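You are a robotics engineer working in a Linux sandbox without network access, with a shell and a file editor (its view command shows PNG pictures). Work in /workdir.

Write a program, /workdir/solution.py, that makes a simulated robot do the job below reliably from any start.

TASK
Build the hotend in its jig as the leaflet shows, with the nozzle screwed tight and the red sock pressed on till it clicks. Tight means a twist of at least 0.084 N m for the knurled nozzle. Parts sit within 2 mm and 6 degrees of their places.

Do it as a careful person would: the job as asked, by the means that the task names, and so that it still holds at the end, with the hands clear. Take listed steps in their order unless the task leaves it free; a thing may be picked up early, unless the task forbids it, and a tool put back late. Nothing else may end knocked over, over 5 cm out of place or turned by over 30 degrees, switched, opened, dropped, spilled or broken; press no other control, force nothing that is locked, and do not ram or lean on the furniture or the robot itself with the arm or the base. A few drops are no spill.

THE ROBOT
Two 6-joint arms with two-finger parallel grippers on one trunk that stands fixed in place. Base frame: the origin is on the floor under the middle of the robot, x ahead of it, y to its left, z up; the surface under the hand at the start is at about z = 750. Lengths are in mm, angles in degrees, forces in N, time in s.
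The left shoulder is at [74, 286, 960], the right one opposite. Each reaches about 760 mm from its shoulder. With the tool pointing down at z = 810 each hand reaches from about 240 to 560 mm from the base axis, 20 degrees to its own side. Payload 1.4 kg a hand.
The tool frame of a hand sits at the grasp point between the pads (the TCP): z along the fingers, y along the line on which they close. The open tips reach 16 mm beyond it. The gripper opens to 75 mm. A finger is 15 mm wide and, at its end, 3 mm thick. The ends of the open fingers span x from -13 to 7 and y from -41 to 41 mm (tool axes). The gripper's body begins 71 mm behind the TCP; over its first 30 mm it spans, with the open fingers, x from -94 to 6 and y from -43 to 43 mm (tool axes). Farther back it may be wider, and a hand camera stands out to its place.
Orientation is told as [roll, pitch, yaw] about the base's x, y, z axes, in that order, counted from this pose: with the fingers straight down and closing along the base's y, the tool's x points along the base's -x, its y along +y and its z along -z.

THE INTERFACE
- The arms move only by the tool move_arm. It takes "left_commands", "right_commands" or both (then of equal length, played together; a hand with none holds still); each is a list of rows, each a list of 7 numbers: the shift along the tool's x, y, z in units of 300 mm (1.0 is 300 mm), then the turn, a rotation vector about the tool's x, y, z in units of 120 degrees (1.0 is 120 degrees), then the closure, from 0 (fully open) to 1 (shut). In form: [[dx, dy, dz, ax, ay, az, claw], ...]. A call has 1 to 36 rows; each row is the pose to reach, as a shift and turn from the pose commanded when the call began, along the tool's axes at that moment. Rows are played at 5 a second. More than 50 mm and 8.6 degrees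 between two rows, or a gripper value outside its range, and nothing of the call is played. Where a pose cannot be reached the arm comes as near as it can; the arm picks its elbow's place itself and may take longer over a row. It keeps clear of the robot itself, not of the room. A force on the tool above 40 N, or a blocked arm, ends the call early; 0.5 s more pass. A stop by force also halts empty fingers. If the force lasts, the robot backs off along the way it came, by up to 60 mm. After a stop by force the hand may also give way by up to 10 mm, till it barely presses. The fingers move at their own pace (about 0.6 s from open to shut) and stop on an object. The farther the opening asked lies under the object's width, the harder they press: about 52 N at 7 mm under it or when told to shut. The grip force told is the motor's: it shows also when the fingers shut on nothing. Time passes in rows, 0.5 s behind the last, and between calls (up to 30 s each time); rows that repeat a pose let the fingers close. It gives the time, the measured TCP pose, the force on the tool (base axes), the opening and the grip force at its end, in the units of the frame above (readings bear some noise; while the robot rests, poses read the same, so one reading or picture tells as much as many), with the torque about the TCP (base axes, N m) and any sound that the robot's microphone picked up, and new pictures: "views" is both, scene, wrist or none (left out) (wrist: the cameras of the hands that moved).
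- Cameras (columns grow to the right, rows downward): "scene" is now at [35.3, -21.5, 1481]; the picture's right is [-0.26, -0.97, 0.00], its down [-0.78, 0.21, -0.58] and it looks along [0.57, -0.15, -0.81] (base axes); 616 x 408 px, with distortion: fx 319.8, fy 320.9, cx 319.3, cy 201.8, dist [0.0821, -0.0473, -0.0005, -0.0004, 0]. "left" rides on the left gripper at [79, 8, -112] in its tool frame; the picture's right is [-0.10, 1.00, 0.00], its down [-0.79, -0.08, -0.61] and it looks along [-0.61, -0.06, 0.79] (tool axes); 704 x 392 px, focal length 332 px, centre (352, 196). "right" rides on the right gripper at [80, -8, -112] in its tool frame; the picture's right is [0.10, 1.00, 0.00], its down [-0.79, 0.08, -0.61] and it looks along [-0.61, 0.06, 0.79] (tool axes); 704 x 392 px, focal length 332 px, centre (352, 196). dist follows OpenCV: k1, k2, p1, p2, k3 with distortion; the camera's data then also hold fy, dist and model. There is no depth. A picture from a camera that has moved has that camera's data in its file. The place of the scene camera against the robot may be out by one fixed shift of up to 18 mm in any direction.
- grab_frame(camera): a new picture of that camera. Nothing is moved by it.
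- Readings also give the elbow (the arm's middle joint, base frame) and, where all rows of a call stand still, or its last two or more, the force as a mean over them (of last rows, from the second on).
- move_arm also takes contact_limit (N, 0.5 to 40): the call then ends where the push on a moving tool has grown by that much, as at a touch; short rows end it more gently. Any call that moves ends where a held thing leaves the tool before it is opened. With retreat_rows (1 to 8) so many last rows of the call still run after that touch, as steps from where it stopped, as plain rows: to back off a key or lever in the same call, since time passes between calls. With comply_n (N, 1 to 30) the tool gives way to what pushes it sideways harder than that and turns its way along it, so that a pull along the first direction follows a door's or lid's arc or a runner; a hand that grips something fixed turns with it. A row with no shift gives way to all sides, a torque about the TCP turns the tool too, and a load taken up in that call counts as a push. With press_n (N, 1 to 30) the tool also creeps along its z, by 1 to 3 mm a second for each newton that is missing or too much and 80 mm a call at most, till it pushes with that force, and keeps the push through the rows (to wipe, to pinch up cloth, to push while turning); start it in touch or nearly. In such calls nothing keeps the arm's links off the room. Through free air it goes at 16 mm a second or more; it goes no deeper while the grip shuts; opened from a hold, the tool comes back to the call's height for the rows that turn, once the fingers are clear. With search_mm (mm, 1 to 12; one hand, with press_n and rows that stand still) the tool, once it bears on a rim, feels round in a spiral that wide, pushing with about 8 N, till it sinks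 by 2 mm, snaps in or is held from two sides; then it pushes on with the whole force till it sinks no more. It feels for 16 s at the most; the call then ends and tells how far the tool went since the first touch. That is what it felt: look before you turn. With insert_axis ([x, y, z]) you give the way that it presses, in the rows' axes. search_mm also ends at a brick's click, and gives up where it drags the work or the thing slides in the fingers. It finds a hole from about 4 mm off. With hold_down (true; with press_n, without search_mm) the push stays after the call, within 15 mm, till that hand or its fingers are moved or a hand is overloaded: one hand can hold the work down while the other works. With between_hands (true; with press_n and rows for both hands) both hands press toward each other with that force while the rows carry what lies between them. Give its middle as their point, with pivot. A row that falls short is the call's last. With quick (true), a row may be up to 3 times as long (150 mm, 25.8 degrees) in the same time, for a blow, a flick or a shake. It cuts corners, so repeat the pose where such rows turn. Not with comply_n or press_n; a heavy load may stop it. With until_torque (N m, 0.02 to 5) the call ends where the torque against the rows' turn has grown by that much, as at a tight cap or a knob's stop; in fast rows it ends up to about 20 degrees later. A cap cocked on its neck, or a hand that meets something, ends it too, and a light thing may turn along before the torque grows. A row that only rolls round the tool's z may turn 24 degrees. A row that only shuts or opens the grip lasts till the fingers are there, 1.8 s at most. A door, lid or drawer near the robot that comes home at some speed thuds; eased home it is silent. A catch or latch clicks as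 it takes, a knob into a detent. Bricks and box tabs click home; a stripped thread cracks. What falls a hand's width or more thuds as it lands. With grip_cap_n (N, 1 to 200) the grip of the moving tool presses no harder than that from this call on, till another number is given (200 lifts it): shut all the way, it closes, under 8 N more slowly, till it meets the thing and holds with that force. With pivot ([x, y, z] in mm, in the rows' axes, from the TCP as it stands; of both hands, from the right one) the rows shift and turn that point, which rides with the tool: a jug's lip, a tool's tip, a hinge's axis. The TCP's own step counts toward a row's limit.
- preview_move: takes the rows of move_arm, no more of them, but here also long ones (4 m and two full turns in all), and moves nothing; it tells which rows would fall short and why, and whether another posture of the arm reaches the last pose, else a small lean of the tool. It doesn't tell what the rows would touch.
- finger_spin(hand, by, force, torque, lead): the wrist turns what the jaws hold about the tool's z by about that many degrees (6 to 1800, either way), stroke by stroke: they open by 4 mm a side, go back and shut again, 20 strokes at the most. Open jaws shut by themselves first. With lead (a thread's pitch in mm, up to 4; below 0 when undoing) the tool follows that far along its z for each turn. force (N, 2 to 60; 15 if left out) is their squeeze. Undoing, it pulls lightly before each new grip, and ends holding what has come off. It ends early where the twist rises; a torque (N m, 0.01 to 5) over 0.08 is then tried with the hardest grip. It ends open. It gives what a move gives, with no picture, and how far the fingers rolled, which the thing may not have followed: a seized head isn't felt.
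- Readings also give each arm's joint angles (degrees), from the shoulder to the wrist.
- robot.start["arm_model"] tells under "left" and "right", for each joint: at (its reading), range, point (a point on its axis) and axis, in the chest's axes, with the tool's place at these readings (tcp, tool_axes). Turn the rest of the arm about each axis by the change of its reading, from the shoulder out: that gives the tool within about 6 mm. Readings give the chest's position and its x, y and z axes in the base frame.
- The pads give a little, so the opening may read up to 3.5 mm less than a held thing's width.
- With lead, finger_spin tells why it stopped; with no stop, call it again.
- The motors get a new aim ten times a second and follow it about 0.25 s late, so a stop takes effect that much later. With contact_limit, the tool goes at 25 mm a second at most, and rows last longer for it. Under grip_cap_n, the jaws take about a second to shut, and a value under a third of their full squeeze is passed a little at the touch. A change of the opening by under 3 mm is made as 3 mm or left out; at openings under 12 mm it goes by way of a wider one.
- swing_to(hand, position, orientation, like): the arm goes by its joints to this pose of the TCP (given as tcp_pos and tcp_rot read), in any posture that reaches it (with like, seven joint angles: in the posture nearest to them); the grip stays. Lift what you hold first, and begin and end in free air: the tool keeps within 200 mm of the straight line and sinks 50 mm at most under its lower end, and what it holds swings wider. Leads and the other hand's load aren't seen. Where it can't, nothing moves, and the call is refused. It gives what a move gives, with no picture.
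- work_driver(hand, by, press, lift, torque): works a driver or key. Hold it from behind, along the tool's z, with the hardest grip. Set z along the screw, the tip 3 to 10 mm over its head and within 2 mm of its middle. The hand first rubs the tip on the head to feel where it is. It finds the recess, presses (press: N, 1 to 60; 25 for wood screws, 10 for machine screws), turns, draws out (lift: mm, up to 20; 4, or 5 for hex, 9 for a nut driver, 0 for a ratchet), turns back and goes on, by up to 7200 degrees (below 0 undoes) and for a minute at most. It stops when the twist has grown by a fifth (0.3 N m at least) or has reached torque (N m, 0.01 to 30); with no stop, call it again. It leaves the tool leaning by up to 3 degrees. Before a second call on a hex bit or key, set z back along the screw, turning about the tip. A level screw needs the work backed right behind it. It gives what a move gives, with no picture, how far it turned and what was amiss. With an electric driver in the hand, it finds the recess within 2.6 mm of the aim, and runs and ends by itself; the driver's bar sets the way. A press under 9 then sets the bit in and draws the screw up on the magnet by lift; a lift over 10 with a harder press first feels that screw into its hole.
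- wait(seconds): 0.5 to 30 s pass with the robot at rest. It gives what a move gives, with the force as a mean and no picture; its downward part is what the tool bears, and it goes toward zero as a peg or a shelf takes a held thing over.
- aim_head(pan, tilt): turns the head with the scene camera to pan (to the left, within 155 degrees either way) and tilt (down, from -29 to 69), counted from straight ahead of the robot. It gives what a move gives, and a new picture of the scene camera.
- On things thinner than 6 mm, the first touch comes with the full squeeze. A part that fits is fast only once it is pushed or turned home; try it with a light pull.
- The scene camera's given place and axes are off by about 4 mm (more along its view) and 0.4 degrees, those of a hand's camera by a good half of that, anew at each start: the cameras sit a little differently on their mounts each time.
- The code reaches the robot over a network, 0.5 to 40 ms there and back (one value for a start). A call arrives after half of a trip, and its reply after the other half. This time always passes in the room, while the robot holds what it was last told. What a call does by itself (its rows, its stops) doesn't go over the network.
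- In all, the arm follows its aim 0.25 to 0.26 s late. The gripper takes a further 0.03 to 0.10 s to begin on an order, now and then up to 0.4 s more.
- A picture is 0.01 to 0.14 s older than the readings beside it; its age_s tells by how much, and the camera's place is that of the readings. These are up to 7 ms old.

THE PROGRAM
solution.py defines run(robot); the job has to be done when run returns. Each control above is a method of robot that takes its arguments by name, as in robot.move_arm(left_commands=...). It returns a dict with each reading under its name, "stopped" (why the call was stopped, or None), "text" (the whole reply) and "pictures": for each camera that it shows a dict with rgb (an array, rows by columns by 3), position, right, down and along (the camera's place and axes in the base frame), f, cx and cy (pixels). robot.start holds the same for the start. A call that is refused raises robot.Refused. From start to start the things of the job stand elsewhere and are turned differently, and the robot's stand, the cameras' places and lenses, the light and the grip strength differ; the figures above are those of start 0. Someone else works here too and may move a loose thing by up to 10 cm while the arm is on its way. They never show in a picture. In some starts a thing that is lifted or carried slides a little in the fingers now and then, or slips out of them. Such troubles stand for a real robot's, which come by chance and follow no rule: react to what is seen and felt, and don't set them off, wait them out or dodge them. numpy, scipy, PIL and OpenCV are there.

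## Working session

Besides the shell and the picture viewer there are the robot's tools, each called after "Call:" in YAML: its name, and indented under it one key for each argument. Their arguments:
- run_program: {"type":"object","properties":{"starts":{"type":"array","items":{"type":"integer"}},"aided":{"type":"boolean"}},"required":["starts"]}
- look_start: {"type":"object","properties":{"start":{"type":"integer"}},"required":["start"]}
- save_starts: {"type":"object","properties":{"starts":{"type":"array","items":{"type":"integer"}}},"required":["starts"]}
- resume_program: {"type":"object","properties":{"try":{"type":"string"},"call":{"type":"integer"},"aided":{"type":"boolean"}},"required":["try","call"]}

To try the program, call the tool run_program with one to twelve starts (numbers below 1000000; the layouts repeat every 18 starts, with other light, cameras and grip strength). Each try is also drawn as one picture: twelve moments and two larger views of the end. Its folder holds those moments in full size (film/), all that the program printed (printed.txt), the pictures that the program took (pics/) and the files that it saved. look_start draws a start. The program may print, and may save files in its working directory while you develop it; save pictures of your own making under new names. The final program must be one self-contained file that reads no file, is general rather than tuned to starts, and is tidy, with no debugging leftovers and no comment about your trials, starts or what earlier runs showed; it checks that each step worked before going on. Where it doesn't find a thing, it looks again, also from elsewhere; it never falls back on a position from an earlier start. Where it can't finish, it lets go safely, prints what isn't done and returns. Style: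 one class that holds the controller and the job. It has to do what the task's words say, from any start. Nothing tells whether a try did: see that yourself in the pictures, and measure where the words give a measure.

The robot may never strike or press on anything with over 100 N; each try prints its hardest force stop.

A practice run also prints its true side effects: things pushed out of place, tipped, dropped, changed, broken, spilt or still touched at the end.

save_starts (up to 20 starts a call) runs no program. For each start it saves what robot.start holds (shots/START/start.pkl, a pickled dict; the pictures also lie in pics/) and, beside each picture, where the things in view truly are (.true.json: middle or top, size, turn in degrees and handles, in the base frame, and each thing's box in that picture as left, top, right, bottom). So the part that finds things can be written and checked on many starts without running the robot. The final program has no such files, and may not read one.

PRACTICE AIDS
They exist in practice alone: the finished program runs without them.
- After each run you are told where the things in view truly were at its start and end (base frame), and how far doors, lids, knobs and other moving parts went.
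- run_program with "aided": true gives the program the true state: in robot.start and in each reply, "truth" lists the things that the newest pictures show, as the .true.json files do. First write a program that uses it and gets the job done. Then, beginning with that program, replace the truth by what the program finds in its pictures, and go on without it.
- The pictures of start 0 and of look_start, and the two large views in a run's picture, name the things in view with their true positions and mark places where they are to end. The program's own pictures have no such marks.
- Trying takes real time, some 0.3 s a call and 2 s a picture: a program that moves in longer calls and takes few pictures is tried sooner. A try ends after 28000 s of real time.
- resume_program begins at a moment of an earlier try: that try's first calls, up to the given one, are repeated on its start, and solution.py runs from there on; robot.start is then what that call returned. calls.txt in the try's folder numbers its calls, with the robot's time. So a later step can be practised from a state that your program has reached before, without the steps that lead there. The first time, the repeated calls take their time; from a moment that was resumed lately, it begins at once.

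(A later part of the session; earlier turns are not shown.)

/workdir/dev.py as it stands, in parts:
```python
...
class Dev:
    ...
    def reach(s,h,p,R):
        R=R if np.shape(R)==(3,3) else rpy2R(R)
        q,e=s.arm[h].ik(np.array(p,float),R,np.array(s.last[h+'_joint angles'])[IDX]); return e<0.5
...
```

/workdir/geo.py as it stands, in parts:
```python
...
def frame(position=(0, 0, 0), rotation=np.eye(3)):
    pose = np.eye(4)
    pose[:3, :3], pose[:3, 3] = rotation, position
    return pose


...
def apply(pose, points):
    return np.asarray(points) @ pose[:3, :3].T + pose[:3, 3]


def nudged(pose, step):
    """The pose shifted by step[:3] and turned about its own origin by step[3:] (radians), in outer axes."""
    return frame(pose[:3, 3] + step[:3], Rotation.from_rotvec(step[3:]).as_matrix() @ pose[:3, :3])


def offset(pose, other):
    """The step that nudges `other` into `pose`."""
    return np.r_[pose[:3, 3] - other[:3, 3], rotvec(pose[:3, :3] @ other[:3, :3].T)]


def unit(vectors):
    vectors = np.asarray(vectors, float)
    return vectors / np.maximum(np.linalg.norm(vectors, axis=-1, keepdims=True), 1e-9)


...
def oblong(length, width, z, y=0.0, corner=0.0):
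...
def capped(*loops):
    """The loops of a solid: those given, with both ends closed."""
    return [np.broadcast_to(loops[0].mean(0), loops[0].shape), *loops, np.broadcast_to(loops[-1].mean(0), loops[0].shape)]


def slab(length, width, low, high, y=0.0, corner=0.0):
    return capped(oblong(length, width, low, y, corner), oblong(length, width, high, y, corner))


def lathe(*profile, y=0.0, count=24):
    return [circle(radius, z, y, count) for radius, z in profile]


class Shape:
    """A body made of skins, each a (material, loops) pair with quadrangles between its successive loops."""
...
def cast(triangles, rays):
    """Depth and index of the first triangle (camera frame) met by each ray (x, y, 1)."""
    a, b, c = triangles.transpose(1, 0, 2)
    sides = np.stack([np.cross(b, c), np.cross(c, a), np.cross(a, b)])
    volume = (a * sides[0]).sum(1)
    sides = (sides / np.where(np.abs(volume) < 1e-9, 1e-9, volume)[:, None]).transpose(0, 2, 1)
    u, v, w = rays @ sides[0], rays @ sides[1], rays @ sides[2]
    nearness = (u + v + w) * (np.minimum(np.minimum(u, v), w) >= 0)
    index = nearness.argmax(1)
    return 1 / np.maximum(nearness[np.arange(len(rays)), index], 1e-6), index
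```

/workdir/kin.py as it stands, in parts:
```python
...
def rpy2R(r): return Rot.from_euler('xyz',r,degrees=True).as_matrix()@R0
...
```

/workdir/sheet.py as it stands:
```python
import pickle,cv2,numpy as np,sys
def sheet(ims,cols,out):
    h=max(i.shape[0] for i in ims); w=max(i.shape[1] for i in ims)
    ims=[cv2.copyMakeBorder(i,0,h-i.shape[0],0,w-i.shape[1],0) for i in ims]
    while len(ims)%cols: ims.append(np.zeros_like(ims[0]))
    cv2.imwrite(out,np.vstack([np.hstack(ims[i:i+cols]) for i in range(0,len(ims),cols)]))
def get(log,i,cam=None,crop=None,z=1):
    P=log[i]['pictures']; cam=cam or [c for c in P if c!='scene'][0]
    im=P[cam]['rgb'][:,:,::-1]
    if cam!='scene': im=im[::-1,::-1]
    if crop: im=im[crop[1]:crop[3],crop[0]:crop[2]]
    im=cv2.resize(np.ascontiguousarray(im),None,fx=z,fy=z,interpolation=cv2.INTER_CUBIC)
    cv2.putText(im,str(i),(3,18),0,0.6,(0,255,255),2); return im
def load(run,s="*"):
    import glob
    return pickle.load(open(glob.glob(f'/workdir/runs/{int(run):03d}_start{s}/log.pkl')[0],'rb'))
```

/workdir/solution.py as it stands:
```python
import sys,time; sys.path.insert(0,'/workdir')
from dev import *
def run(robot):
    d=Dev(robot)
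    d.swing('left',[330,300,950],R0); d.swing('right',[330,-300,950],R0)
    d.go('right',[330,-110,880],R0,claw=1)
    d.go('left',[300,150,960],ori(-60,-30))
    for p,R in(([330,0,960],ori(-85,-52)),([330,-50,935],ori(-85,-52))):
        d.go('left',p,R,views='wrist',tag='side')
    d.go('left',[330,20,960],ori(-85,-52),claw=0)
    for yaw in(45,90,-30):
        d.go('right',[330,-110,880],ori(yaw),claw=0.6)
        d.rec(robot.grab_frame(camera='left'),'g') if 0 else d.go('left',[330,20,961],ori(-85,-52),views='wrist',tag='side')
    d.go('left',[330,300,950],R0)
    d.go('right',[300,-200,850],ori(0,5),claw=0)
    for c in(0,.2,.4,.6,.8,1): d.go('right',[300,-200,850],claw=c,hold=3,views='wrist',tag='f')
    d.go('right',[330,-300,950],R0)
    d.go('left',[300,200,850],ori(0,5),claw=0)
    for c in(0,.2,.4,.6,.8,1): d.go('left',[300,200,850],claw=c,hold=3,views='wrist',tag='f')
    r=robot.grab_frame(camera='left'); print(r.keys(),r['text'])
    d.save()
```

```bash
cd /workdir; export OPENBLAS_NUM_THREADS=1; python3 -c "
from sheet import *
L=load(4)
print([(i,r.get('tag'),list(r.get('pictures',{}))) for i,r in enumerate(L) if r.get('pictures')])
"; cat runs/004_start0/solution.py
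```

```text
[(0, None, ['scene', 'right', 'left']), (3, '', ['right']), (4, '', ['right']), (5, '', ['right']), (6, '', ['right']), (7, '', ['right']), (8, '', ['right']), (9, '', ['right']), (10, '', ['right']), (11, '', ['right']), (12, '', ['right']), (14, 'jig', ['right']), (15, 'jig', ['right']), (16, 'jig', ['right']), (17, 'jig', ['right']), (18, 'jig', ['right']), (19, 'jig', ['right']), (21, 'part', ['right']), (22, 'part', ['right']), (23, 'part', ['right']), (24, 'part', ['right']), (25, 'part', ['right']), (27, 'part', ['right']), (28, 'part', ['right']), (29, 'part', ['right']), (30, 'part', ['right']), (31, 'part', ['right']), (33, 'part', ['right']), (34, 'part', ['right']), (35, 'part', ['right']), (36, 'part', ['right']), (40, 'part', ['left']), (41, 'part', ['left']), (42, 'part', ['left']), (43, 'part', ['left']), (44, 'part', ['left']), (45, 'part', ['left'])]
import sys; sys.path.insert(0,'/workdir')
from dev import *
def run(robot):
    d=Dev(robot)
    d.go('left',[300,300,1000],[0,0,0])
    print(robot.preview_move(right_commands=[[0,0,0,0,0,0,0]])['text'])
    print(robot.preview_move(right_commands=[[-1,0,0.5,0,0,0,0]])['text'])
    d.go('right',[480,-200,1020],[0,-60,0])
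    for x,z in((680,1060),(640,975)):
        for y in((-165,-265,-365,-465) if z>1000 else (-465,-365,-265,-165)):
            d.go('right',[x-10,y,z+10],[0,-55,0],views='wrist')
    for y in(-215,-415): d.go('right',[590,y,900],[0,-50,0],views='wrist')
    d.go('right',[480,-348,900],[0,0,0])
    for yaw,pitch in((0,0),(0,-30),(50,-30),(90,-20),(-50,-30),(-90,-15)):
        R=ori(yaw,pitch); p=np.array([517,-348,825.])
        if d.reach('right',p,R): d.go('right',p,R,views='wrist',tag='jig')
    d.go('right',[480,-250,880],[0,0,0])
    for c in([503,-191,822],[535,-112,805],[531,-55,808]):
        for yaw,pitch in((0,-20),(30,-45),(70,-25),(100,-10),(-20,-35)):
            R=ori(yaw,pitch); p=np.array(c,float)
            if d.reach('right',p,R): d.go('right',p,R,views='wrist',tag='part')
        d.go('right',np.array(c)+[0,0,40],ori(10,-25))
    d.go('right',[350,-250,950],[0,0,0])
    d.go('left',[480,50,900],ori(-20,-25))
    for c in([530,5,800],[520,70,820]):
        for yaw,pitch in((0,-25),(-30,-45),(-70,-25)):
            R=ori(yaw,pitch); p=np.array(c,float)
            if d.reach('left',p,R): d.go('left',p,R,views='wrist',tag='part')
    d.save()
```

```bash
cd /workdir; export OPENBLAS_NUM_THREADS=1; python3 -c "
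from sheet import *
L=load(4)
sheet([get(L,i) for i in (14,21,27,40)],2,'v/a.png')
"
```

```text
(no output)
```

View /workdir/v/a.png

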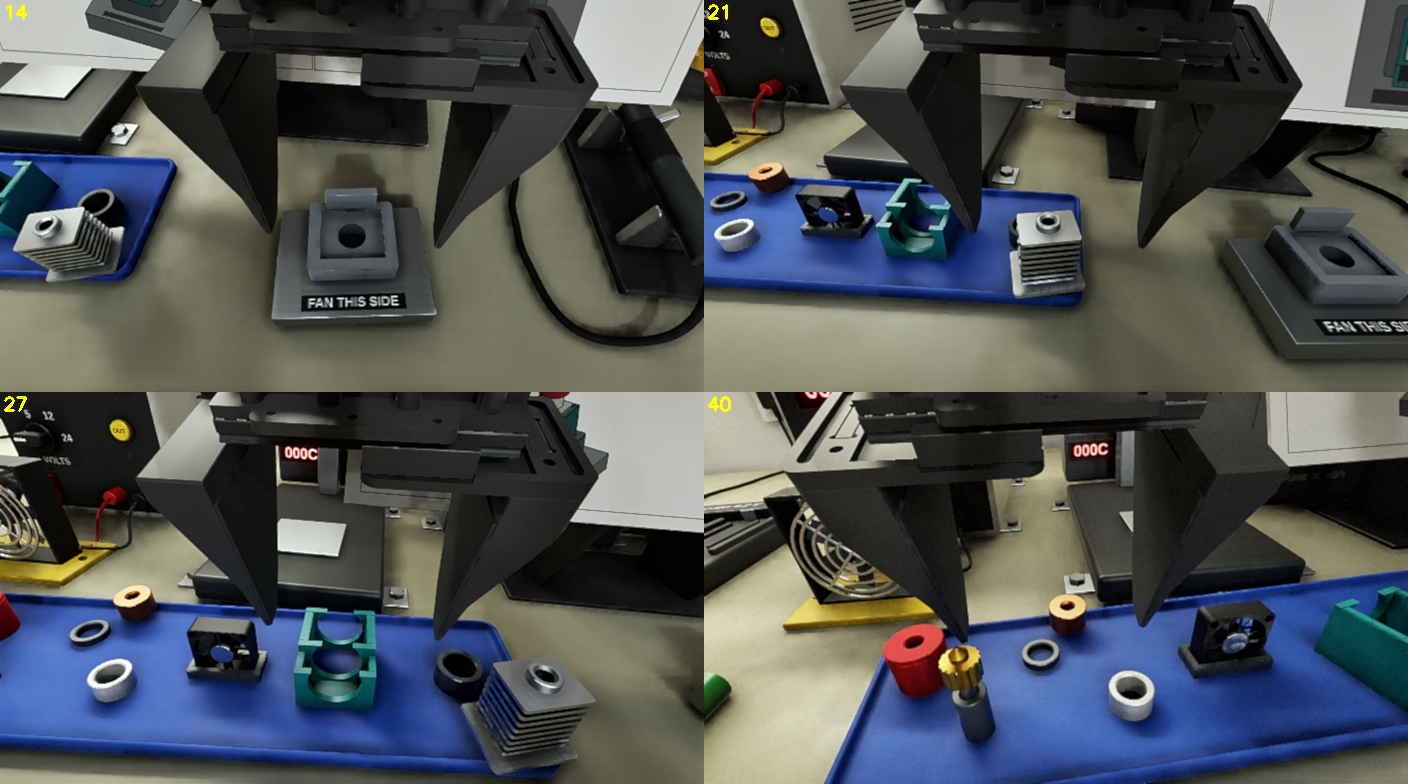

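```bash
cd /workdir; export OPENBLAS_NUM_THREADS=1; python3 -c "
from sheet import *
ims=[]
for s in range(18):
    d=pickle.load(open(f'shots/{s}/start.pkl','rb')); im=d['pictures']['right']['rgb'][::-1,::-1,::-1][70:300,40:560]
    im=cv2.resize(np.ascontiguousarray(im),None,fx=.72,fy=.72,interpolation=cv2.INTER_AREA); cv2.putText(im,str(s),(3,18),0,0.6,(0,255,255),2); ims.append(im)
sheet(ims,4,'v/a.png')
"
```

```text
(no output)
```

View /workdir/v/a.png

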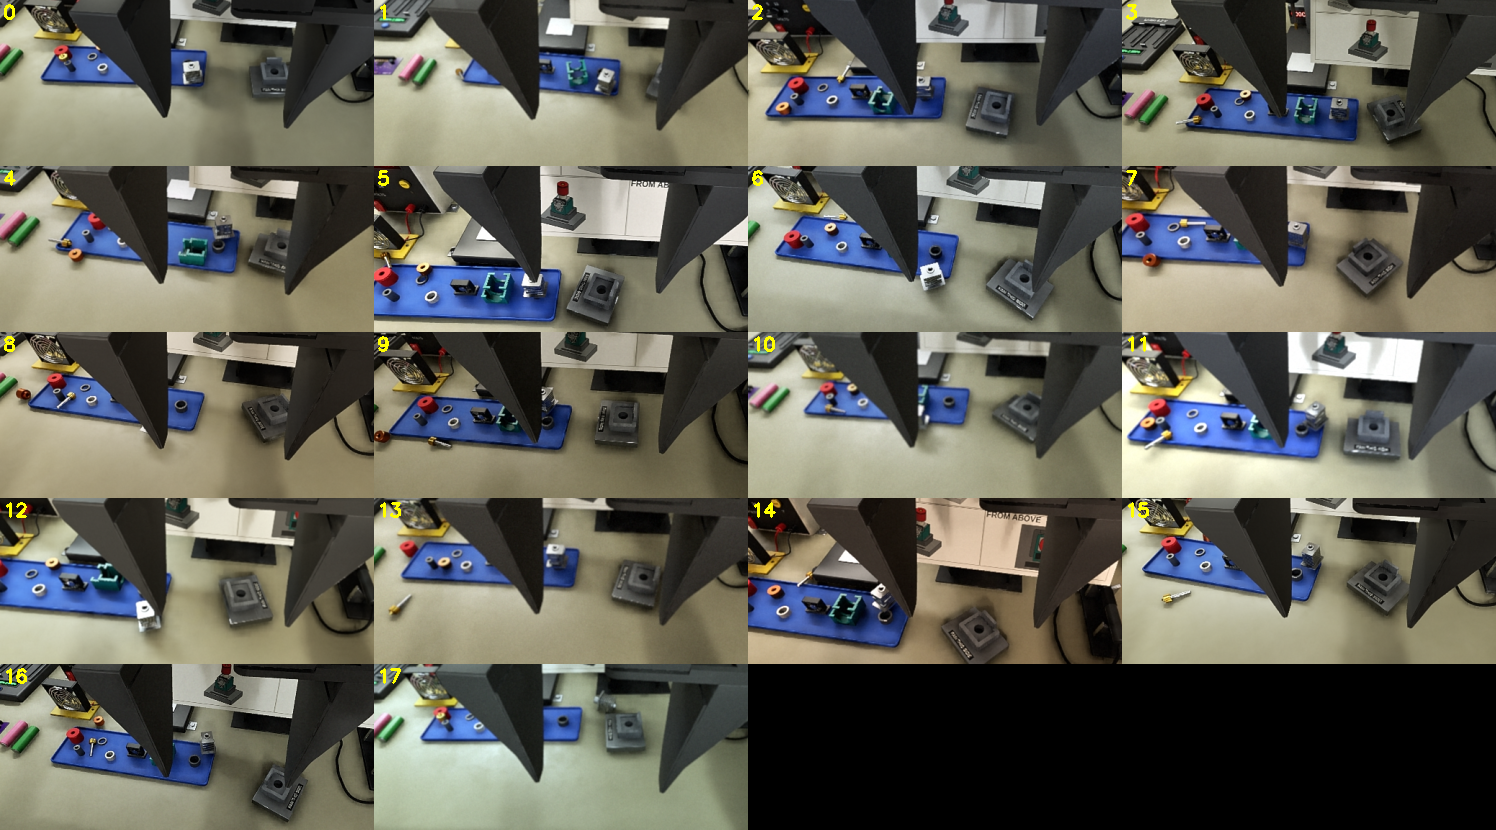

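```bash
mkdir -p /workdir/src && cd /workdir && cp geo.py src/a_geo.py && cat > src/c_arm.py <<'EOF'
from a_geo import *

DOWN = np.diag([-1.0, 1.0, -1.0])
SIDES = {'left': -1, 'right': 1}
JOINT_RANGE = np.radians([[-148, -88, 2, -88, 2, -118], [173, 118, 175, 88, 178, 118]])
SHOULDER_OUT, UPPER_ARM, FOREARM, WRIST_DROP = 20.0, 264.0, np.array([245.0, 0.0, 60.0]), 74.0
TCP_FROM_WRIST = np.array([44.0, 0.0, 166.0])


def spins(axis, angles):
    """Rotation matrices about one axis, for angles of any shape (radians)."""
    cross = np.cross(np.eye(3), axis)
    angles = np.asarray(angles)[..., None, None]
    return np.eye(3) + np.sin(angles) * cross + (1 - np.cos(angles)) * (cross @ cross)


def links(base, side, joints):
    """The tool's pose, and a point on and the direction of each joint's axis."""
    heading = spins(Z, side * joints[0])
    upper, fore, wrist = heading @ spins(Y, np.cumsum(joints[1:4]) - np.radians([0, 90, 180]))
    tool = wrist @ spins(X, -side * (joints[4] - np.pi / 2)) @ spins(Z, -side * joints[5]) @ DOWN
    points = base + np.cumsum([0 * X, heading @ X * SHOULDER_OUT, upper @ Z * UPPER_ARM, fore @ FOREARM,
                               -wrist @ Z * WRIST_DROP, 0 * X], 0)
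    axes = np.array([side * Z, *[heading @ Y] * 3, -side * wrist @ X, side * tool @ Z])
    return frame(points[5] + tool @ TCP_FROM_WRIST, tool), points, axes


def solve(base, side, poses):
    """Joint angles for tool poses, and how far (degrees) each stays within the joints' ranges and the reach."""
    wrist = poses[..., :3, 3] - poses[..., :3, :3] @ TCP_FROM_WRIST - base
    heading = np.arctan2(wrist[..., 1], wrist[..., 0])
    rest = spins(Z, -heading) @ poses[..., :3, :3] @ DOWN
    lean = np.arctan2(rest[..., 0, 2], rest[..., 2, 2])
    roll = -np.arcsin(np.clip(rest[..., 1, 2], -1, 1))
    twist = np.arctan2(rest[..., 1, 0], rest[..., 1, 1])
    out = np.hypot(wrist[..., 0], wrist[..., 1]) - SHOULDER_OUT + WRIST_DROP * np.sin(lean)
    up = wrist[..., 2] + WRIST_DROP * np.cos(lean)
    length = np.linalg.norm(FOREARM)
    cosine = (out ** 2 + up ** 2 - UPPER_ARM ** 2 - length ** 2) / (2 * UPPER_ARM * length)
    bend = np.arccos(np.clip(cosine, -1, 1))
    shoulder = np.arctan2(out, up) - np.arctan2(length * np.sin(bend), UPPER_ARM + length * np.cos(bend))
    elbow = bend + np.arctan2(FOREARM[2], FOREARM[0])
    joints = np.stack([side * heading, shoulder, elbow, lean + np.pi - shoulder - elbow,
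                       np.pi / 2 - side * roll, -side * twist], -1)
    room = np.minimum(joints - JOINT_RANGE[0], JOINT_RANGE[1] - joints).min(-1)
    return joints, np.degrees(np.minimum(room, (bend - np.radians(12)) / 2))


def sway(base, side, joints):
    """The torque (N m) with which gravity loads each joint."""
    tool, points, axes = links(base, side, joints)
    centres = np.r_[(points[1:4] + points[2:5]) / 2, points[5:], [apply(tool, [-44, 0, -100])]]
    moments = np.cross(centres - points[:, None], -Z) * np.array([1.3, 1.0, 0.45, 0.4, 0.8])[:, None] * 9.81e-3
    return (moments @ axes[:, :, None])[..., 0].__mul__(np.arange(1, 6) >= np.arange(6)[:, None]).sum(1)
EOF
cat > t1.py <<'EOF'
import sys; sys.path.insert(0,'src')
from c_arm import *; from sheet import *; from kin import rpy2R,IDX
import c_arm
from scipy.optimize import least_squares
np.set_printoptions(precision=2,suppress=True,linewidth=200)
D=[]
for run,s in((5,2),(5,5),(5,14),(4,0),(6,4)):
    L=load(run,s)
    for h in('left','right'):
        base=np.array(L[0]['arm_model'][h]['point'][0])*[1,1,0]+L[0]['chest position']; E=[]
        for r in L:
            if h+'_tcp_pos' not in r: continue
            T=frame(r[h+'_tcp_pos'],rpy2R(r[h+'_tcp_rot'])); q=np.radians(r[h+'_joint angles'])[IDX]
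            E.append(np.r_[offset(links(base,SIDES[h],q)[0],T)*[1,1,1,57,57,57],np.degrees(solve(base,SIDES[h],T)[0]-q)])
        print(s,h,np.mean(E,0),np.std(E,0))
print(sway(base,1,q))
EOF
python3 t1.py
```

```text
2 left [-0.04 -0.06  0.29  0.    0.01 -0.   -0.01  0.01  0.05 -0.07  0.   -0.01] [0.2  0.22 0.18 0.02 0.05 0.02 0.04 0.04 0.05 0.04 0.01 0.04]
2 right [-0.02 -0.03  0.31  0.   -0.   -0.    0.    0.03  0.03 -0.06  0.   -0.  ] [0.23 0.21 0.22 0.04 0.06 0.04 0.03 0.05 0.06 0.06 0.04 0.04]
5 left [ 0.11  0.03  0.29  0.    0.01  0.    0.01 -0.02  0.09 -0.08 -0.    0.01] [0.24 0.2  0.23 0.02 0.06 0.02 0.04 0.04 0.06 0.06 0.01 0.04]
5 right [ 0.11  0.02  0.3  -0.    0.01  0.   -0.   -0.01  0.08 -0.08 -0.   -0.  ] [0.26 0.19 0.25 0.03 0.05 0.05 0.03 0.05 0.07 0.05 0.03 0.04]
14 left [-0.04 -0.11  0.41 -0.   -0.01  0.   -0.02  0.03  0.06 -0.08  0.   -0.02] [0.15 0.18 0.21 0.02 0.06 0.05 0.03 0.05 0.05 0.05 0.02 0.04]
14 right [-0.03  0.01  0.26  0.    0.    0.01 -0.    0.02  0.04 -0.06  0.01  0.  ] [0.26 0.22 0.25 0.04 0.06 0.05 0.04 0.05 0.07 0.06 0.03 0.04]
0 left [-0.1   0.03  0.21  0.    0.   -0.    0.    0.02  0.01 -0.03 -0.    0.  ] [0.2  0.2  0.17 0.02 0.04 0.05 0.04 0.05 0.08 0.06 0.02 0.04]
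0 right [-0.22  0.01  0.03  0.01  0.01  0.   -0.    0.06 -0.1   0.02  0.01 -0.  ] [0.18 0.3  0.29 0.04 0.05 0.06 0.04 0.09 0.17 0.1  0.05 0.05]
4 left [-0.1   0.17  0.15 -0.01  0.02 -0.    0.03  0.02  0.   -0.05  0.02  0.03] [0.2  0.2  0.25 0.03 0.06 0.04 0.04 0.05 0.05 0.05 0.04 0.05]
4 right [-0.14  0.19  0.27  0.01  0.02  0.02 -0.03  0.01  0.04 -0.07  0.01 -0.01] [0.26 0.15 0.19 0.04 0.07 0.04 0.02 0.04 0.06 0.05 0.05 0.04]
[ 0.    6.74  5.27 -0.    0.01 -0.  ]
```

```bash
cd /workdir && cat > src/b_shapes.py <<'EOF'
from a_geo import *

METAL, GREY, BLACK, TEAL, WHITE, COPPER, BRASS, RED, BLUE, PLAIN = range(10)


def block(left, right, front, back, low, high):
    return [loop + X * (left + right) / 2 for loop in slab(right - left, back - front, low, high, (front + back) / 2)]


def on_edge(loops):
    return [loop[:, [0, 2, 1]] for loop in loops]


def moved(loops, x, y=0.0):
    return [loop + [x, y, 0] for loop in loops]


def cut_wall(height, gap, front, back, half=18.5, radius=12.56, centre=16.5):
    """A wall of the shroud, with its round opening that is cut through to the top."""
    start = np.arcsin(gap / 2 / radius)
    inner = [(radius * np.sin(a), centre + radius * np.cos(a)) for a in np.linspace(start, 2 * np.pi - start, 17)]
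    inner = [(gap / 2, height), *inner, (-gap / 2, height)]
    outer = [(half, height)] * 4 + [(half, 0)] * 5 + [(0, 0)] + [(-half, 0)] * 5 + [(-half, height)] * 4
    return capped(*[np.array([[x, front, z], [u, front, w], [u, back, w], [x, back, z]])
                    for (x, z), (u, w) in zip(inner, outer)])


def fingers(width):
    cuts = ((16, 4.5, -7, 2.9, 0), (-11, 4.7, -26.5, 7.6, 0), (-42, 5.1, -62, 20.4, 2.9), (-62, 5.1, -90, 27, 3))
    return Shape(*[(PLAIN, capped(*[np.array([[edge, side * width / 2, z], [back, side * (width / 2 + inner), z],
                                              [back, side * (width / 2 + inner + 2), z],
                                              [edge, side * (width / 2 + outer), z]])
                                    for z, edge, back, outer, inner in cuts])) for side in (1, -1)])


def jig(bh=14, kl=50, kw=45, kh=29.8, ky=7.45, kc=3.2, pl=37.2, pw=31.7, pz=26.8, hr=8, tl=30, tw=5, ty=27.4, tz=44.5, ll=58, lw=8.85, ly=-27.3):
    return Shape((GREY, slab(90, 70, 0, bh)),
      (GREY, [oblong(kl, kw, bh, ky, kc), oblong(kl, kw, kh, ky, kc), oblong(pl, pw, kh, ky, .3), oblong(pl, pw, pz, ky, .3), oblong(1, 1, pz, ky, .3)]),
      (BLACK, lathe((hr, pz + .05), (0, pz + .05), y=ky)), (GREY, slab(tl, tw, kh - 1, tz, ty)), (PLAIN, slab(ll, lw, bh - 1, bh + .1, ly)))


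def cooler(sr=7, sh=13, fh=15.4, l=28, w=22, top=44.5, p=3.6, t=1.8, br=5.6, bh=48, hr=3, c=1.75):
    return Shape((METAL, lathe((0, 0), (sr, 0), (sr, sh))), (METAL, slab(36, 30, sh, fh, 0, c)),
      *[(METAL, slab(l, w, top - k * p - t, top - k * p, 0, c)) for k in range(8)], (PLAIN, slab(l - 6, w - 6, fh, top - 1)),
      (METAL, lathe((br, top), (br, bh), (hr, bh))), (PLAIN, lathe((hr, bh), (hr, top + .1), (0, top + .1))))


def shroud(H=26.8, h=22.6, yb2=17.9, ym2=-4.2, ym=-7.6, yf2=-17.8, wi=29, wf=31, r=12.56, zc=16.5, g=14.4, g2=21.7, fz=2.7):
    return Shape((TEAL, cut_wall(H, g, yb2, 21, 18.5, r, zc)), (TEAL, cut_wall(H, g, ym, ym2, 18.5, r, zc)), (TEAL, cut_wall(h, g2, -21, yf2, 18.5, r, zc)),
      *[(TEAL, [q * [s, 1, 1] for q in b]) for s in (1, -1) for b in (block(wi / 2, 18.5, ym2, yb2, 0, H), block(wf / 2, 18.5, yf2, ym, 0, h))],
      (TEAL, block(-wf / 2, wf / 2, yf2, ym, 0, fz)))


def fan(l=30, t=10, c=2.7, hr=5.7, h=30):
    return Shape((BLACK, on_edge(slab(l, h, -t / 2, t / 2, h / 2, c))), (METAL, on_edge(lathe((hr, -t / 2 - .1), (0, -t / 2 - .1), y=15))))


def ring(r=9, h=10, ri=5.8): return Shape((WHITE, lathe((ri, 0), (r, 0), (r, h), (ri, h))), (PLAIN, lathe((ri, h), (ri, 0))))
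def core(r=10, h=16, sh=4.3, sr=5.5, ri=3.3): return Shape((COPPER, lathe((ri, 0), (sr, 0), (sr, sh), (r, sh), (r, h), (ri, h))), (PLAIN, lathe((ri, h), (ri, 0))))
def nozzle(sr=2.6, k0=30.2, k1=38.5, kr=6.3, cr=2.9, c1=41, h=44):
    return Shape((METAL, lathe((0, 0), (sr, 0), (sr, k0))), (BRASS, lathe((sr, k0), (kr, k0), (kr, k1), (cr, k1), (cr, c1), (.5, h), (0, h))))
def sock(r=13, h=22, ri=10.2, hr=4, hz=20): return Shape((RED, lathe((ri, 0), (r, 0), (r, h), (hr, h))), (PLAIN, lathe((hr, h), (hr, hz), (ri, hz), (ri, 0))))


def tray(h=8, fz=4, t=3, c=8, sx=125, sy=0, so=11, si=8, sh=16, fx=5, fl=37, fw=17.5, fh=10, gx=-80, gy=18, go=8.5, gi=6, gh=7, tx=-108, ty=-18, to=6, ti=3.5, th=25.5):
    return Shape((BLUE, [oblong(320, 96, 0, 0, c), oblong(320, 96, h, 0, c), oblong(320 - 2 * t, 96 - 2 * t, h, 0, c - t),
                         oblong(320 - 2 * t, 96 - 2 * t, fz, 0, c - t), oblong(1, 1, fz, 0, .3)]),
                 (PLAIN, moved(lathe((so, fz), (so, sh), (si, sh), (si, fz)), sx, sy)), (PLAIN, moved(slab(fl, fw, fz, fh), fx)),
                 (PLAIN, moved(lathe((go, fz), (go, gh), (gi, gh), (gi, fz)), gx, gy)), (PLAIN, moved(lathe((to, fz), (to, th), (ti, th), (ti, fz)), tx, ty)))


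SHAPES = {f.__name__: f() for f in (jig, tray, cooler, shroud, fan, ring, core, nozzle, sock)}
EOF
cat > src/d_sight.py <<'EOF'
from b_shapes import *
from numpy.lib.stride_tricks import sliding_window_view

PAD = 48
# Per material: mean and spread of log(R/G), log(B/G) and log brightness, against the bench top.
COLOURS = {
    METAL: ((0, 0.15, 0.2), (0.1, 0.15, 0.5)), GREY: ((-0.05, 0.25, -0.5), (0.08, 0.12, 0.4)),
    BLACK: ((0, 0.25, -1.4), (0.15, 0.3, 0.5)), TEAL: ((-0.9, 0.15, -0.5), (0.45, 0.2, 0.7)),
    WHITE: ((0, 0.15, 0.3), (0.1, 0.15, 0.3)), COPPER: ((0.6, -0.4, -0.2), (0.3, 0.35, 0.9)),
    BRASS: ((0.25, -0.8, -0.1), (0.17, 0.5, 0.9)), RED: ((1.4, 0.2, -0.5), (0.45, 0.3, 0.7)),
    BLUE: ((-0.4, 1.0, -0.5), (0.3, 0.35, 0.7)),
}


class View:
    """A picture of a hand camera, prepared for matching shapes to it. Poses here are in the camera's frame."""

    def __init__(self, picture, white):
        self.rgb = picture['rgb'].astype(np.float32)
        self.focal, self.centre = picture['f'], np.array([picture['cx'], picture['cy']]) - 0.5
        self.size = np.array(self.rgb.shape[1::-1])
        self.tones = np.sqrt(self.rgb * np.float32(110 / white) + 25) * 20
        smooth = cv2.GaussianBlur(self.tones, (0, 0), 0.7)
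        across, down = cv2.Sobel(smooth, -1, 1, 0) / 8, cv2.Sobel(smooth, -1, 0, 1) / 8
        xx, xy, yy = (np.einsum('ijk,ijk->ij', a, b) for a, b in ((across, across), (across, down), (down, down)))
        maps = [(xx - yy) / (xx + yy + 50), 2 * xy / (xx + yy + 50)]
        logs = np.log((cv2.GaussianBlur(self.rgb, (0, 0), 0.7) / white).astype(np.float32) + 0.08)
        self.colour = logs @ np.float32([[1, 0, 1 / 3], [-1, -1, 1 / 3], [0, 1, 1 / 3]])
        for material in range(PLAIN):
            mean, spread = np.float32(COLOURS[material])
            distance = np.square((self.colour - mean) / spread) @ np.ones(3, np.float32)
            maps.append(1 / (1 + np.square(distance / 5)))
        self.maps = np.pad(np.array(maps), ((0, 0), (PAD, PAD), (PAD, PAD)))

    def project(self, points):
        return points[..., :2] / np.maximum(points[..., 2:], 1) * self.focal + self.centre

    def rays(self, pixels):
        return np.c_[(pixels - self.centre) / self.focal, np.ones(len(pixels))]

    def outline(self, shape, pose, others, count=320):
        """Points on the shape's visible edges, the edges' directions, the materials on either side, and the
        share of the edges that is neither hidden by other shapes nor outside the picture."""
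        edges, normals = apply(pose, shape.edges), shape.normals @ pose[:3, :3].T
        facing = (normals * edges[:, :1]).sum(2)
        drawn = np.flatnonzero((shape.sharp | (facing.prod(1) < 0)) & (edges[..., 2].min(1) > 20))
        ends = self.project(edges[drawn])
        lengths = np.linalg.norm(ends[:, 1] - ends[:, 0], axis=1)
        spacing = max(1.5, lengths.sum() / (2 * count))
        places = np.arange(spacing / 2, lengths.sum(), spacing)
        k = np.searchsorted(np.cumsum(lengths), places)
        along = shape.edges[drawn[k], 1] - shape.edges[drawn[k], 0]
        points = shape.edges[drawn[k], 1] - along * ((np.cumsum(lengths)[k] - places) / lengths[k])[:, None]
        seen = apply(pose, points)
        pixels, across = self.project(seen), unit(ends[k, 1] - ends[k, 0])[:, ::-1] * [1, -1]
        triangles = apply(pose, shape.triangles)
        depth, hit = (a.reshape(2, -1) for a in cast(triangles, self.rays(np.r_[pixels + across * 0.05, pixels - across * 0.05])))
        planes = unit(np.cross(triangles[:, 1] - triangles[:, 0], triangles[:, 2] - triangles[:, 0]))[hit]
        sides = np.where(depth < 1e5, shape.materials[hit], -1)
        good = (depth.min(0) > seen[:, 2] - 0.3) & ((np.abs(depth[0] - depth[1]) > 0.8) | (sides[0] != sides[1])
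                                                    | (np.abs((planes[0] * planes[1]).sum(1)) < 0.85))
        total = max(good.sum(), 1)
        good &= ((pixels > 3) & (pixels < self.size - 4)).all(1)
        for other, where in others:
            corners = self.project(apply(where, other.corners))
            near = np.flatnonzero(good & ((pixels > corners.min(0)) & (pixels < corners.max(0))).all(1))
            if len(near):
                good[near] = cast(apply(where, other.triangles), self.rays(pixels[near]))[0] > seen[near, 2] - 1
        return points[good], unit(along[good]), sides.T[good], good.sum() / total

    def trace(self, outline, pose):
        """Where an outline's points lie in the camera frame and in the picture, and the edges' normals there."""
        seen = apply(pose, outline[0])
        pixels = self.project(seen)
        return seen, pixels, unit(self.project(seen + outline[1] @ pose[:3, :3].T * 0.1) - pixels)[:, ::-1] * [1, -1]

    def template(self, outline, pose):
        """Map index, pixel and weight of all that should be seen of an outline: edges and colours beside them."""
        _, pixels, across = self.trace(outline, pose)
        sides, count = outline[2], len(pixels)
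        own = np.where(sides < 0, sides[:, ::-1], sides)
        weight = np.where(own == PLAIN, 0, np.where(sides < 0, -0.5, 0.5))
        return (np.r_[np.zeros(count, int), np.ones(count, int), 2 + own.T.ravel() % PLAIN],
                np.r_[pixels, pixels, pixels + 1.8 * across, pixels - 1.8 * across],
                np.r_[across[:, 0] ** 2 - across[:, 1] ** 2, 2 * across.prod(1), weight.T.ravel()] / count)

    def slide(self, outline, pose, reach):
        """The best match when the pose is slid across the picture by up to `reach` pixels."""
        index, pixels, weight = self.template(outline, pose)
        reach = int(np.clip(reach, 1, PAD))
        corner = np.clip(np.round(pixels).astype(int) + PAD - reach, 0, self.size + 2 * (PAD - reach) - 1)
        windows = sliding_window_view(self.maps, (2 * reach + 1,) * 2, (1, 2))[index, corner[:, 1], corner[:, 0]]
        scores = np.tensordot(weight.astype(np.float32), windows, 1)
        shift = np.array(np.unravel_index(scores.argmax(), scores.shape))[::-1] - reach
        middle = pixels.mean(0)
        before, after = unit(self.rays(np.array([middle, middle + shift])))
        return scores.max(), Rotation.from_rotvec(np.cross(before, after)).as_matrix()

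    def nearest_edges(self, pixels, across, spread):
        """Distance along the normals to the likeliest edge, and how clear that edge is (0 to 1)."""
        steps = np.arange(-int(2 * spread) - 3, int(2 * spread) + 3.1, 0.5)
        profile = 0
        for aside in (-1, 0, 1):
            grid = np.float32((pixels + aside * across[:, ::-1] * [1, -1])[:, None] + steps[:, None] * across[:, None])
            profile = profile + cv2.remap(self.tones, grid, None, cv2.INTER_CUBIC, borderMode=cv2.BORDER_REPLICATE) / 3
        slope = np.linalg.norm(profile[:, 2:] - profile[:, :-2], axis=2)
        before, here, after = slope[:, :-2], slope[:, 1:-1], slope[:, 2:]
        places = steps[2:-2] + 0.5 * np.clip((after - before) / np.maximum(2 * (2 * here - before - after), 1e-6), -0.5, 0.5)
        clear = (here >= before) * (here > after) * here ** 2 / (here ** 2 + 10 ** 2)
        pick = np.arange(len(pixels)), (clear * np.exp(-0.5 * (places / spread) ** 2)).argmax(1)
        return places[pick], clear[pick]

    def refine(self, outline, pose, expected, certainty, spreads):
        """Draw the pose onto the picture's edges. Also gives the edges' evidence as normal equations for a
        further nudge, and the share of the outline that was met."""
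        for spread in spreads:
            seen, pixels, across = self.trace(outline, pose)
            distance, clear = self.nearest_edges(pixels, across, spread)
            slope = np.c_[across, -(across * seen[:, :2] / seen[:, 2:]).sum(1)] * self.focal / seen[:, 2:]
            jacobian = np.c_[slope, np.cross(seen - pose[:3, 3], slope)]
            miss, pull = distance, certainty @ offset(expected, pose)
            for _ in range(3):
                weighted = jacobian.T * (clear / (1 + (miss / (0.8 * spread)) ** 2) ** 2 * 0.4 / spread ** 2)
                step = np.linalg.solve(weighted @ jacobian + certainty, weighted @ distance + pull)
                miss = distance - jacobian @ step
            pose = nudged(pose, step)
        return pose, weighted @ jacobian, weighted @ miss, np.mean(clear * np.exp(-0.5 * (miss / 0.6) ** 2))
EOF
python3 - <<'EOF'
import re
s=open('/workdir/src/a_geo.py').read()
s=s.replace("""    u, v, w = rays @ sides[0], rays @ sides[1], rays @ sides[2]
""","""    u, v, w = np.float32(rays) @ np.float32(sides)
""")
open('/workdir/src/a_geo.py','w').write(s)
EOF
```

```text
(no output)
```

```bash
cd /workdir; export OPENBLAS_NUM_THREADS=1; python3 -c "
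from sheet import *
for run,s in((4,0),(5,2),(5,14)):
  L=load(run,s); print(run,s)
  o=[]
  for i,r in enumerate(L):
    for c,p in r.get('pictures',{}).items():
      if c!='scene':
        im=p['rgb']; o.append(f'{i}{c[0]} {np.median(im[:120].reshape(-1,3),0).astype(int)} {im[345:385,330:380].mean():.0f} {im.mean():.0f}')
  print(' | '.join(o[:26]))
print(p.keys())
"
```

```text
4 0
0r [118 117  95] 22 93 | 0l [125 118  88] 42 102 | 3r [127 127 118] 16 98 | 4r [155 160 155] 14 107 | 5r [146 147 139] 23 111 | 6r [141 141 134] 22 103 | 7r [138 138 130] 23 95 | 8r [158 159 151] 23 117 | 9r [176 178 174] 16 112 | 10r [140 139 127] 21 117 | 11r [114 114  98] 16 104 | 12r [88 87 81] 21 89 | 14r [108 107  89] 30 82 | 15r [98 98 84] 23 81 | 16r [100  99  81] 35 83 | 17r [91 92 82] 23 72 | 18r [112 111  90] 35 75 | 19r [92 94 79] 38 72 | 21r [94 94 80] 21 77 | 22r [104 103  87] 27 82 | 23r [115 114  93] 13 79 | 24r [109 108  92] 16 81 | 25r [72 80 75] 38 70 | 27r [65 82 98] 25 77 | 28r [ 92  99 114] 43 81 | 29r [122 121 109] 27 88
5 2
0r [115 115  97] 53 95 | 0l [141 136 108] 34 106 | 88r [116 118 103] 76 87 | 89r [92 90 78] 61 86 | 90r [116 115 103] 24 89 | 91r [89 89 77] 37 78 | 92r [83 83 70] 7 85 | 93r [92 94 91] 80 101 | 94r [133 133 114] 74 93 | 95r [83 83 71] 18 79 | 96r [120 121 108] 33 97 | 97r [88 87 73] 18 88 | 98r [ 90  95 102] 43 103 | 99r [86 84 73] 36 74 | 100r [83 88 96] 30 88 | 101r [129 130 121] 20 110 | 102r [83 83 71] 15 78 | 103r [112 112  95] 38 103 | 104r [120 120 104] 28 95 | 105r [91 90 77] 17 88 | 106r [111 110  93] 91 100 | 107r [94 93 80] 23 89 | 108r [ 95 102 104] 39 100 | 109r [100  99  85] 33 97 | 110r [84 84 92] 77 79 | 111r [89 89 75] 18 92
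5 14
0r [138 117  84] 21 87 | 0l [136 129 105] 53 100 | 88r [118 102  75] 39 93 | 89r [123 103  77] 18 90 | 90r [124 106  83] 36 93 | 91r [123 104  75] 16 75 | 92r [109  93  68] 20 82 | 93r [107  93  79] 36 94 | 94r [147 127  94] 26 97 | 95r [108  90  67] 17 79 | 96r [134 114  85] 34 84 | 97r [124 105  74] 15 84 | 98r [101  91  83] 43 92 | 99r [102  84  63] 17 69 | 100r [113  99  87] 41 98 | 101r [113  97  74] 36 91 | 102r [102  85  62] 13 78 | 103r [111  95  70] 34 93 | 104r [116 100  76] 29 88 | 105r [113  93  68] 26 76 | 106r [106  92  68] 31 91 | 107r [113  93  70] 19 82 | 108r [139 118  88] 39 92 | 109r [104  87  63] 32 80 | 110r [99 87 75] 30 82 | 111r [126 106  76] 18 90
dict_keys(['position', 'right', 'down', 'along', 'f', 'cx', 'cy', 'age_s', 'rgb'])
```

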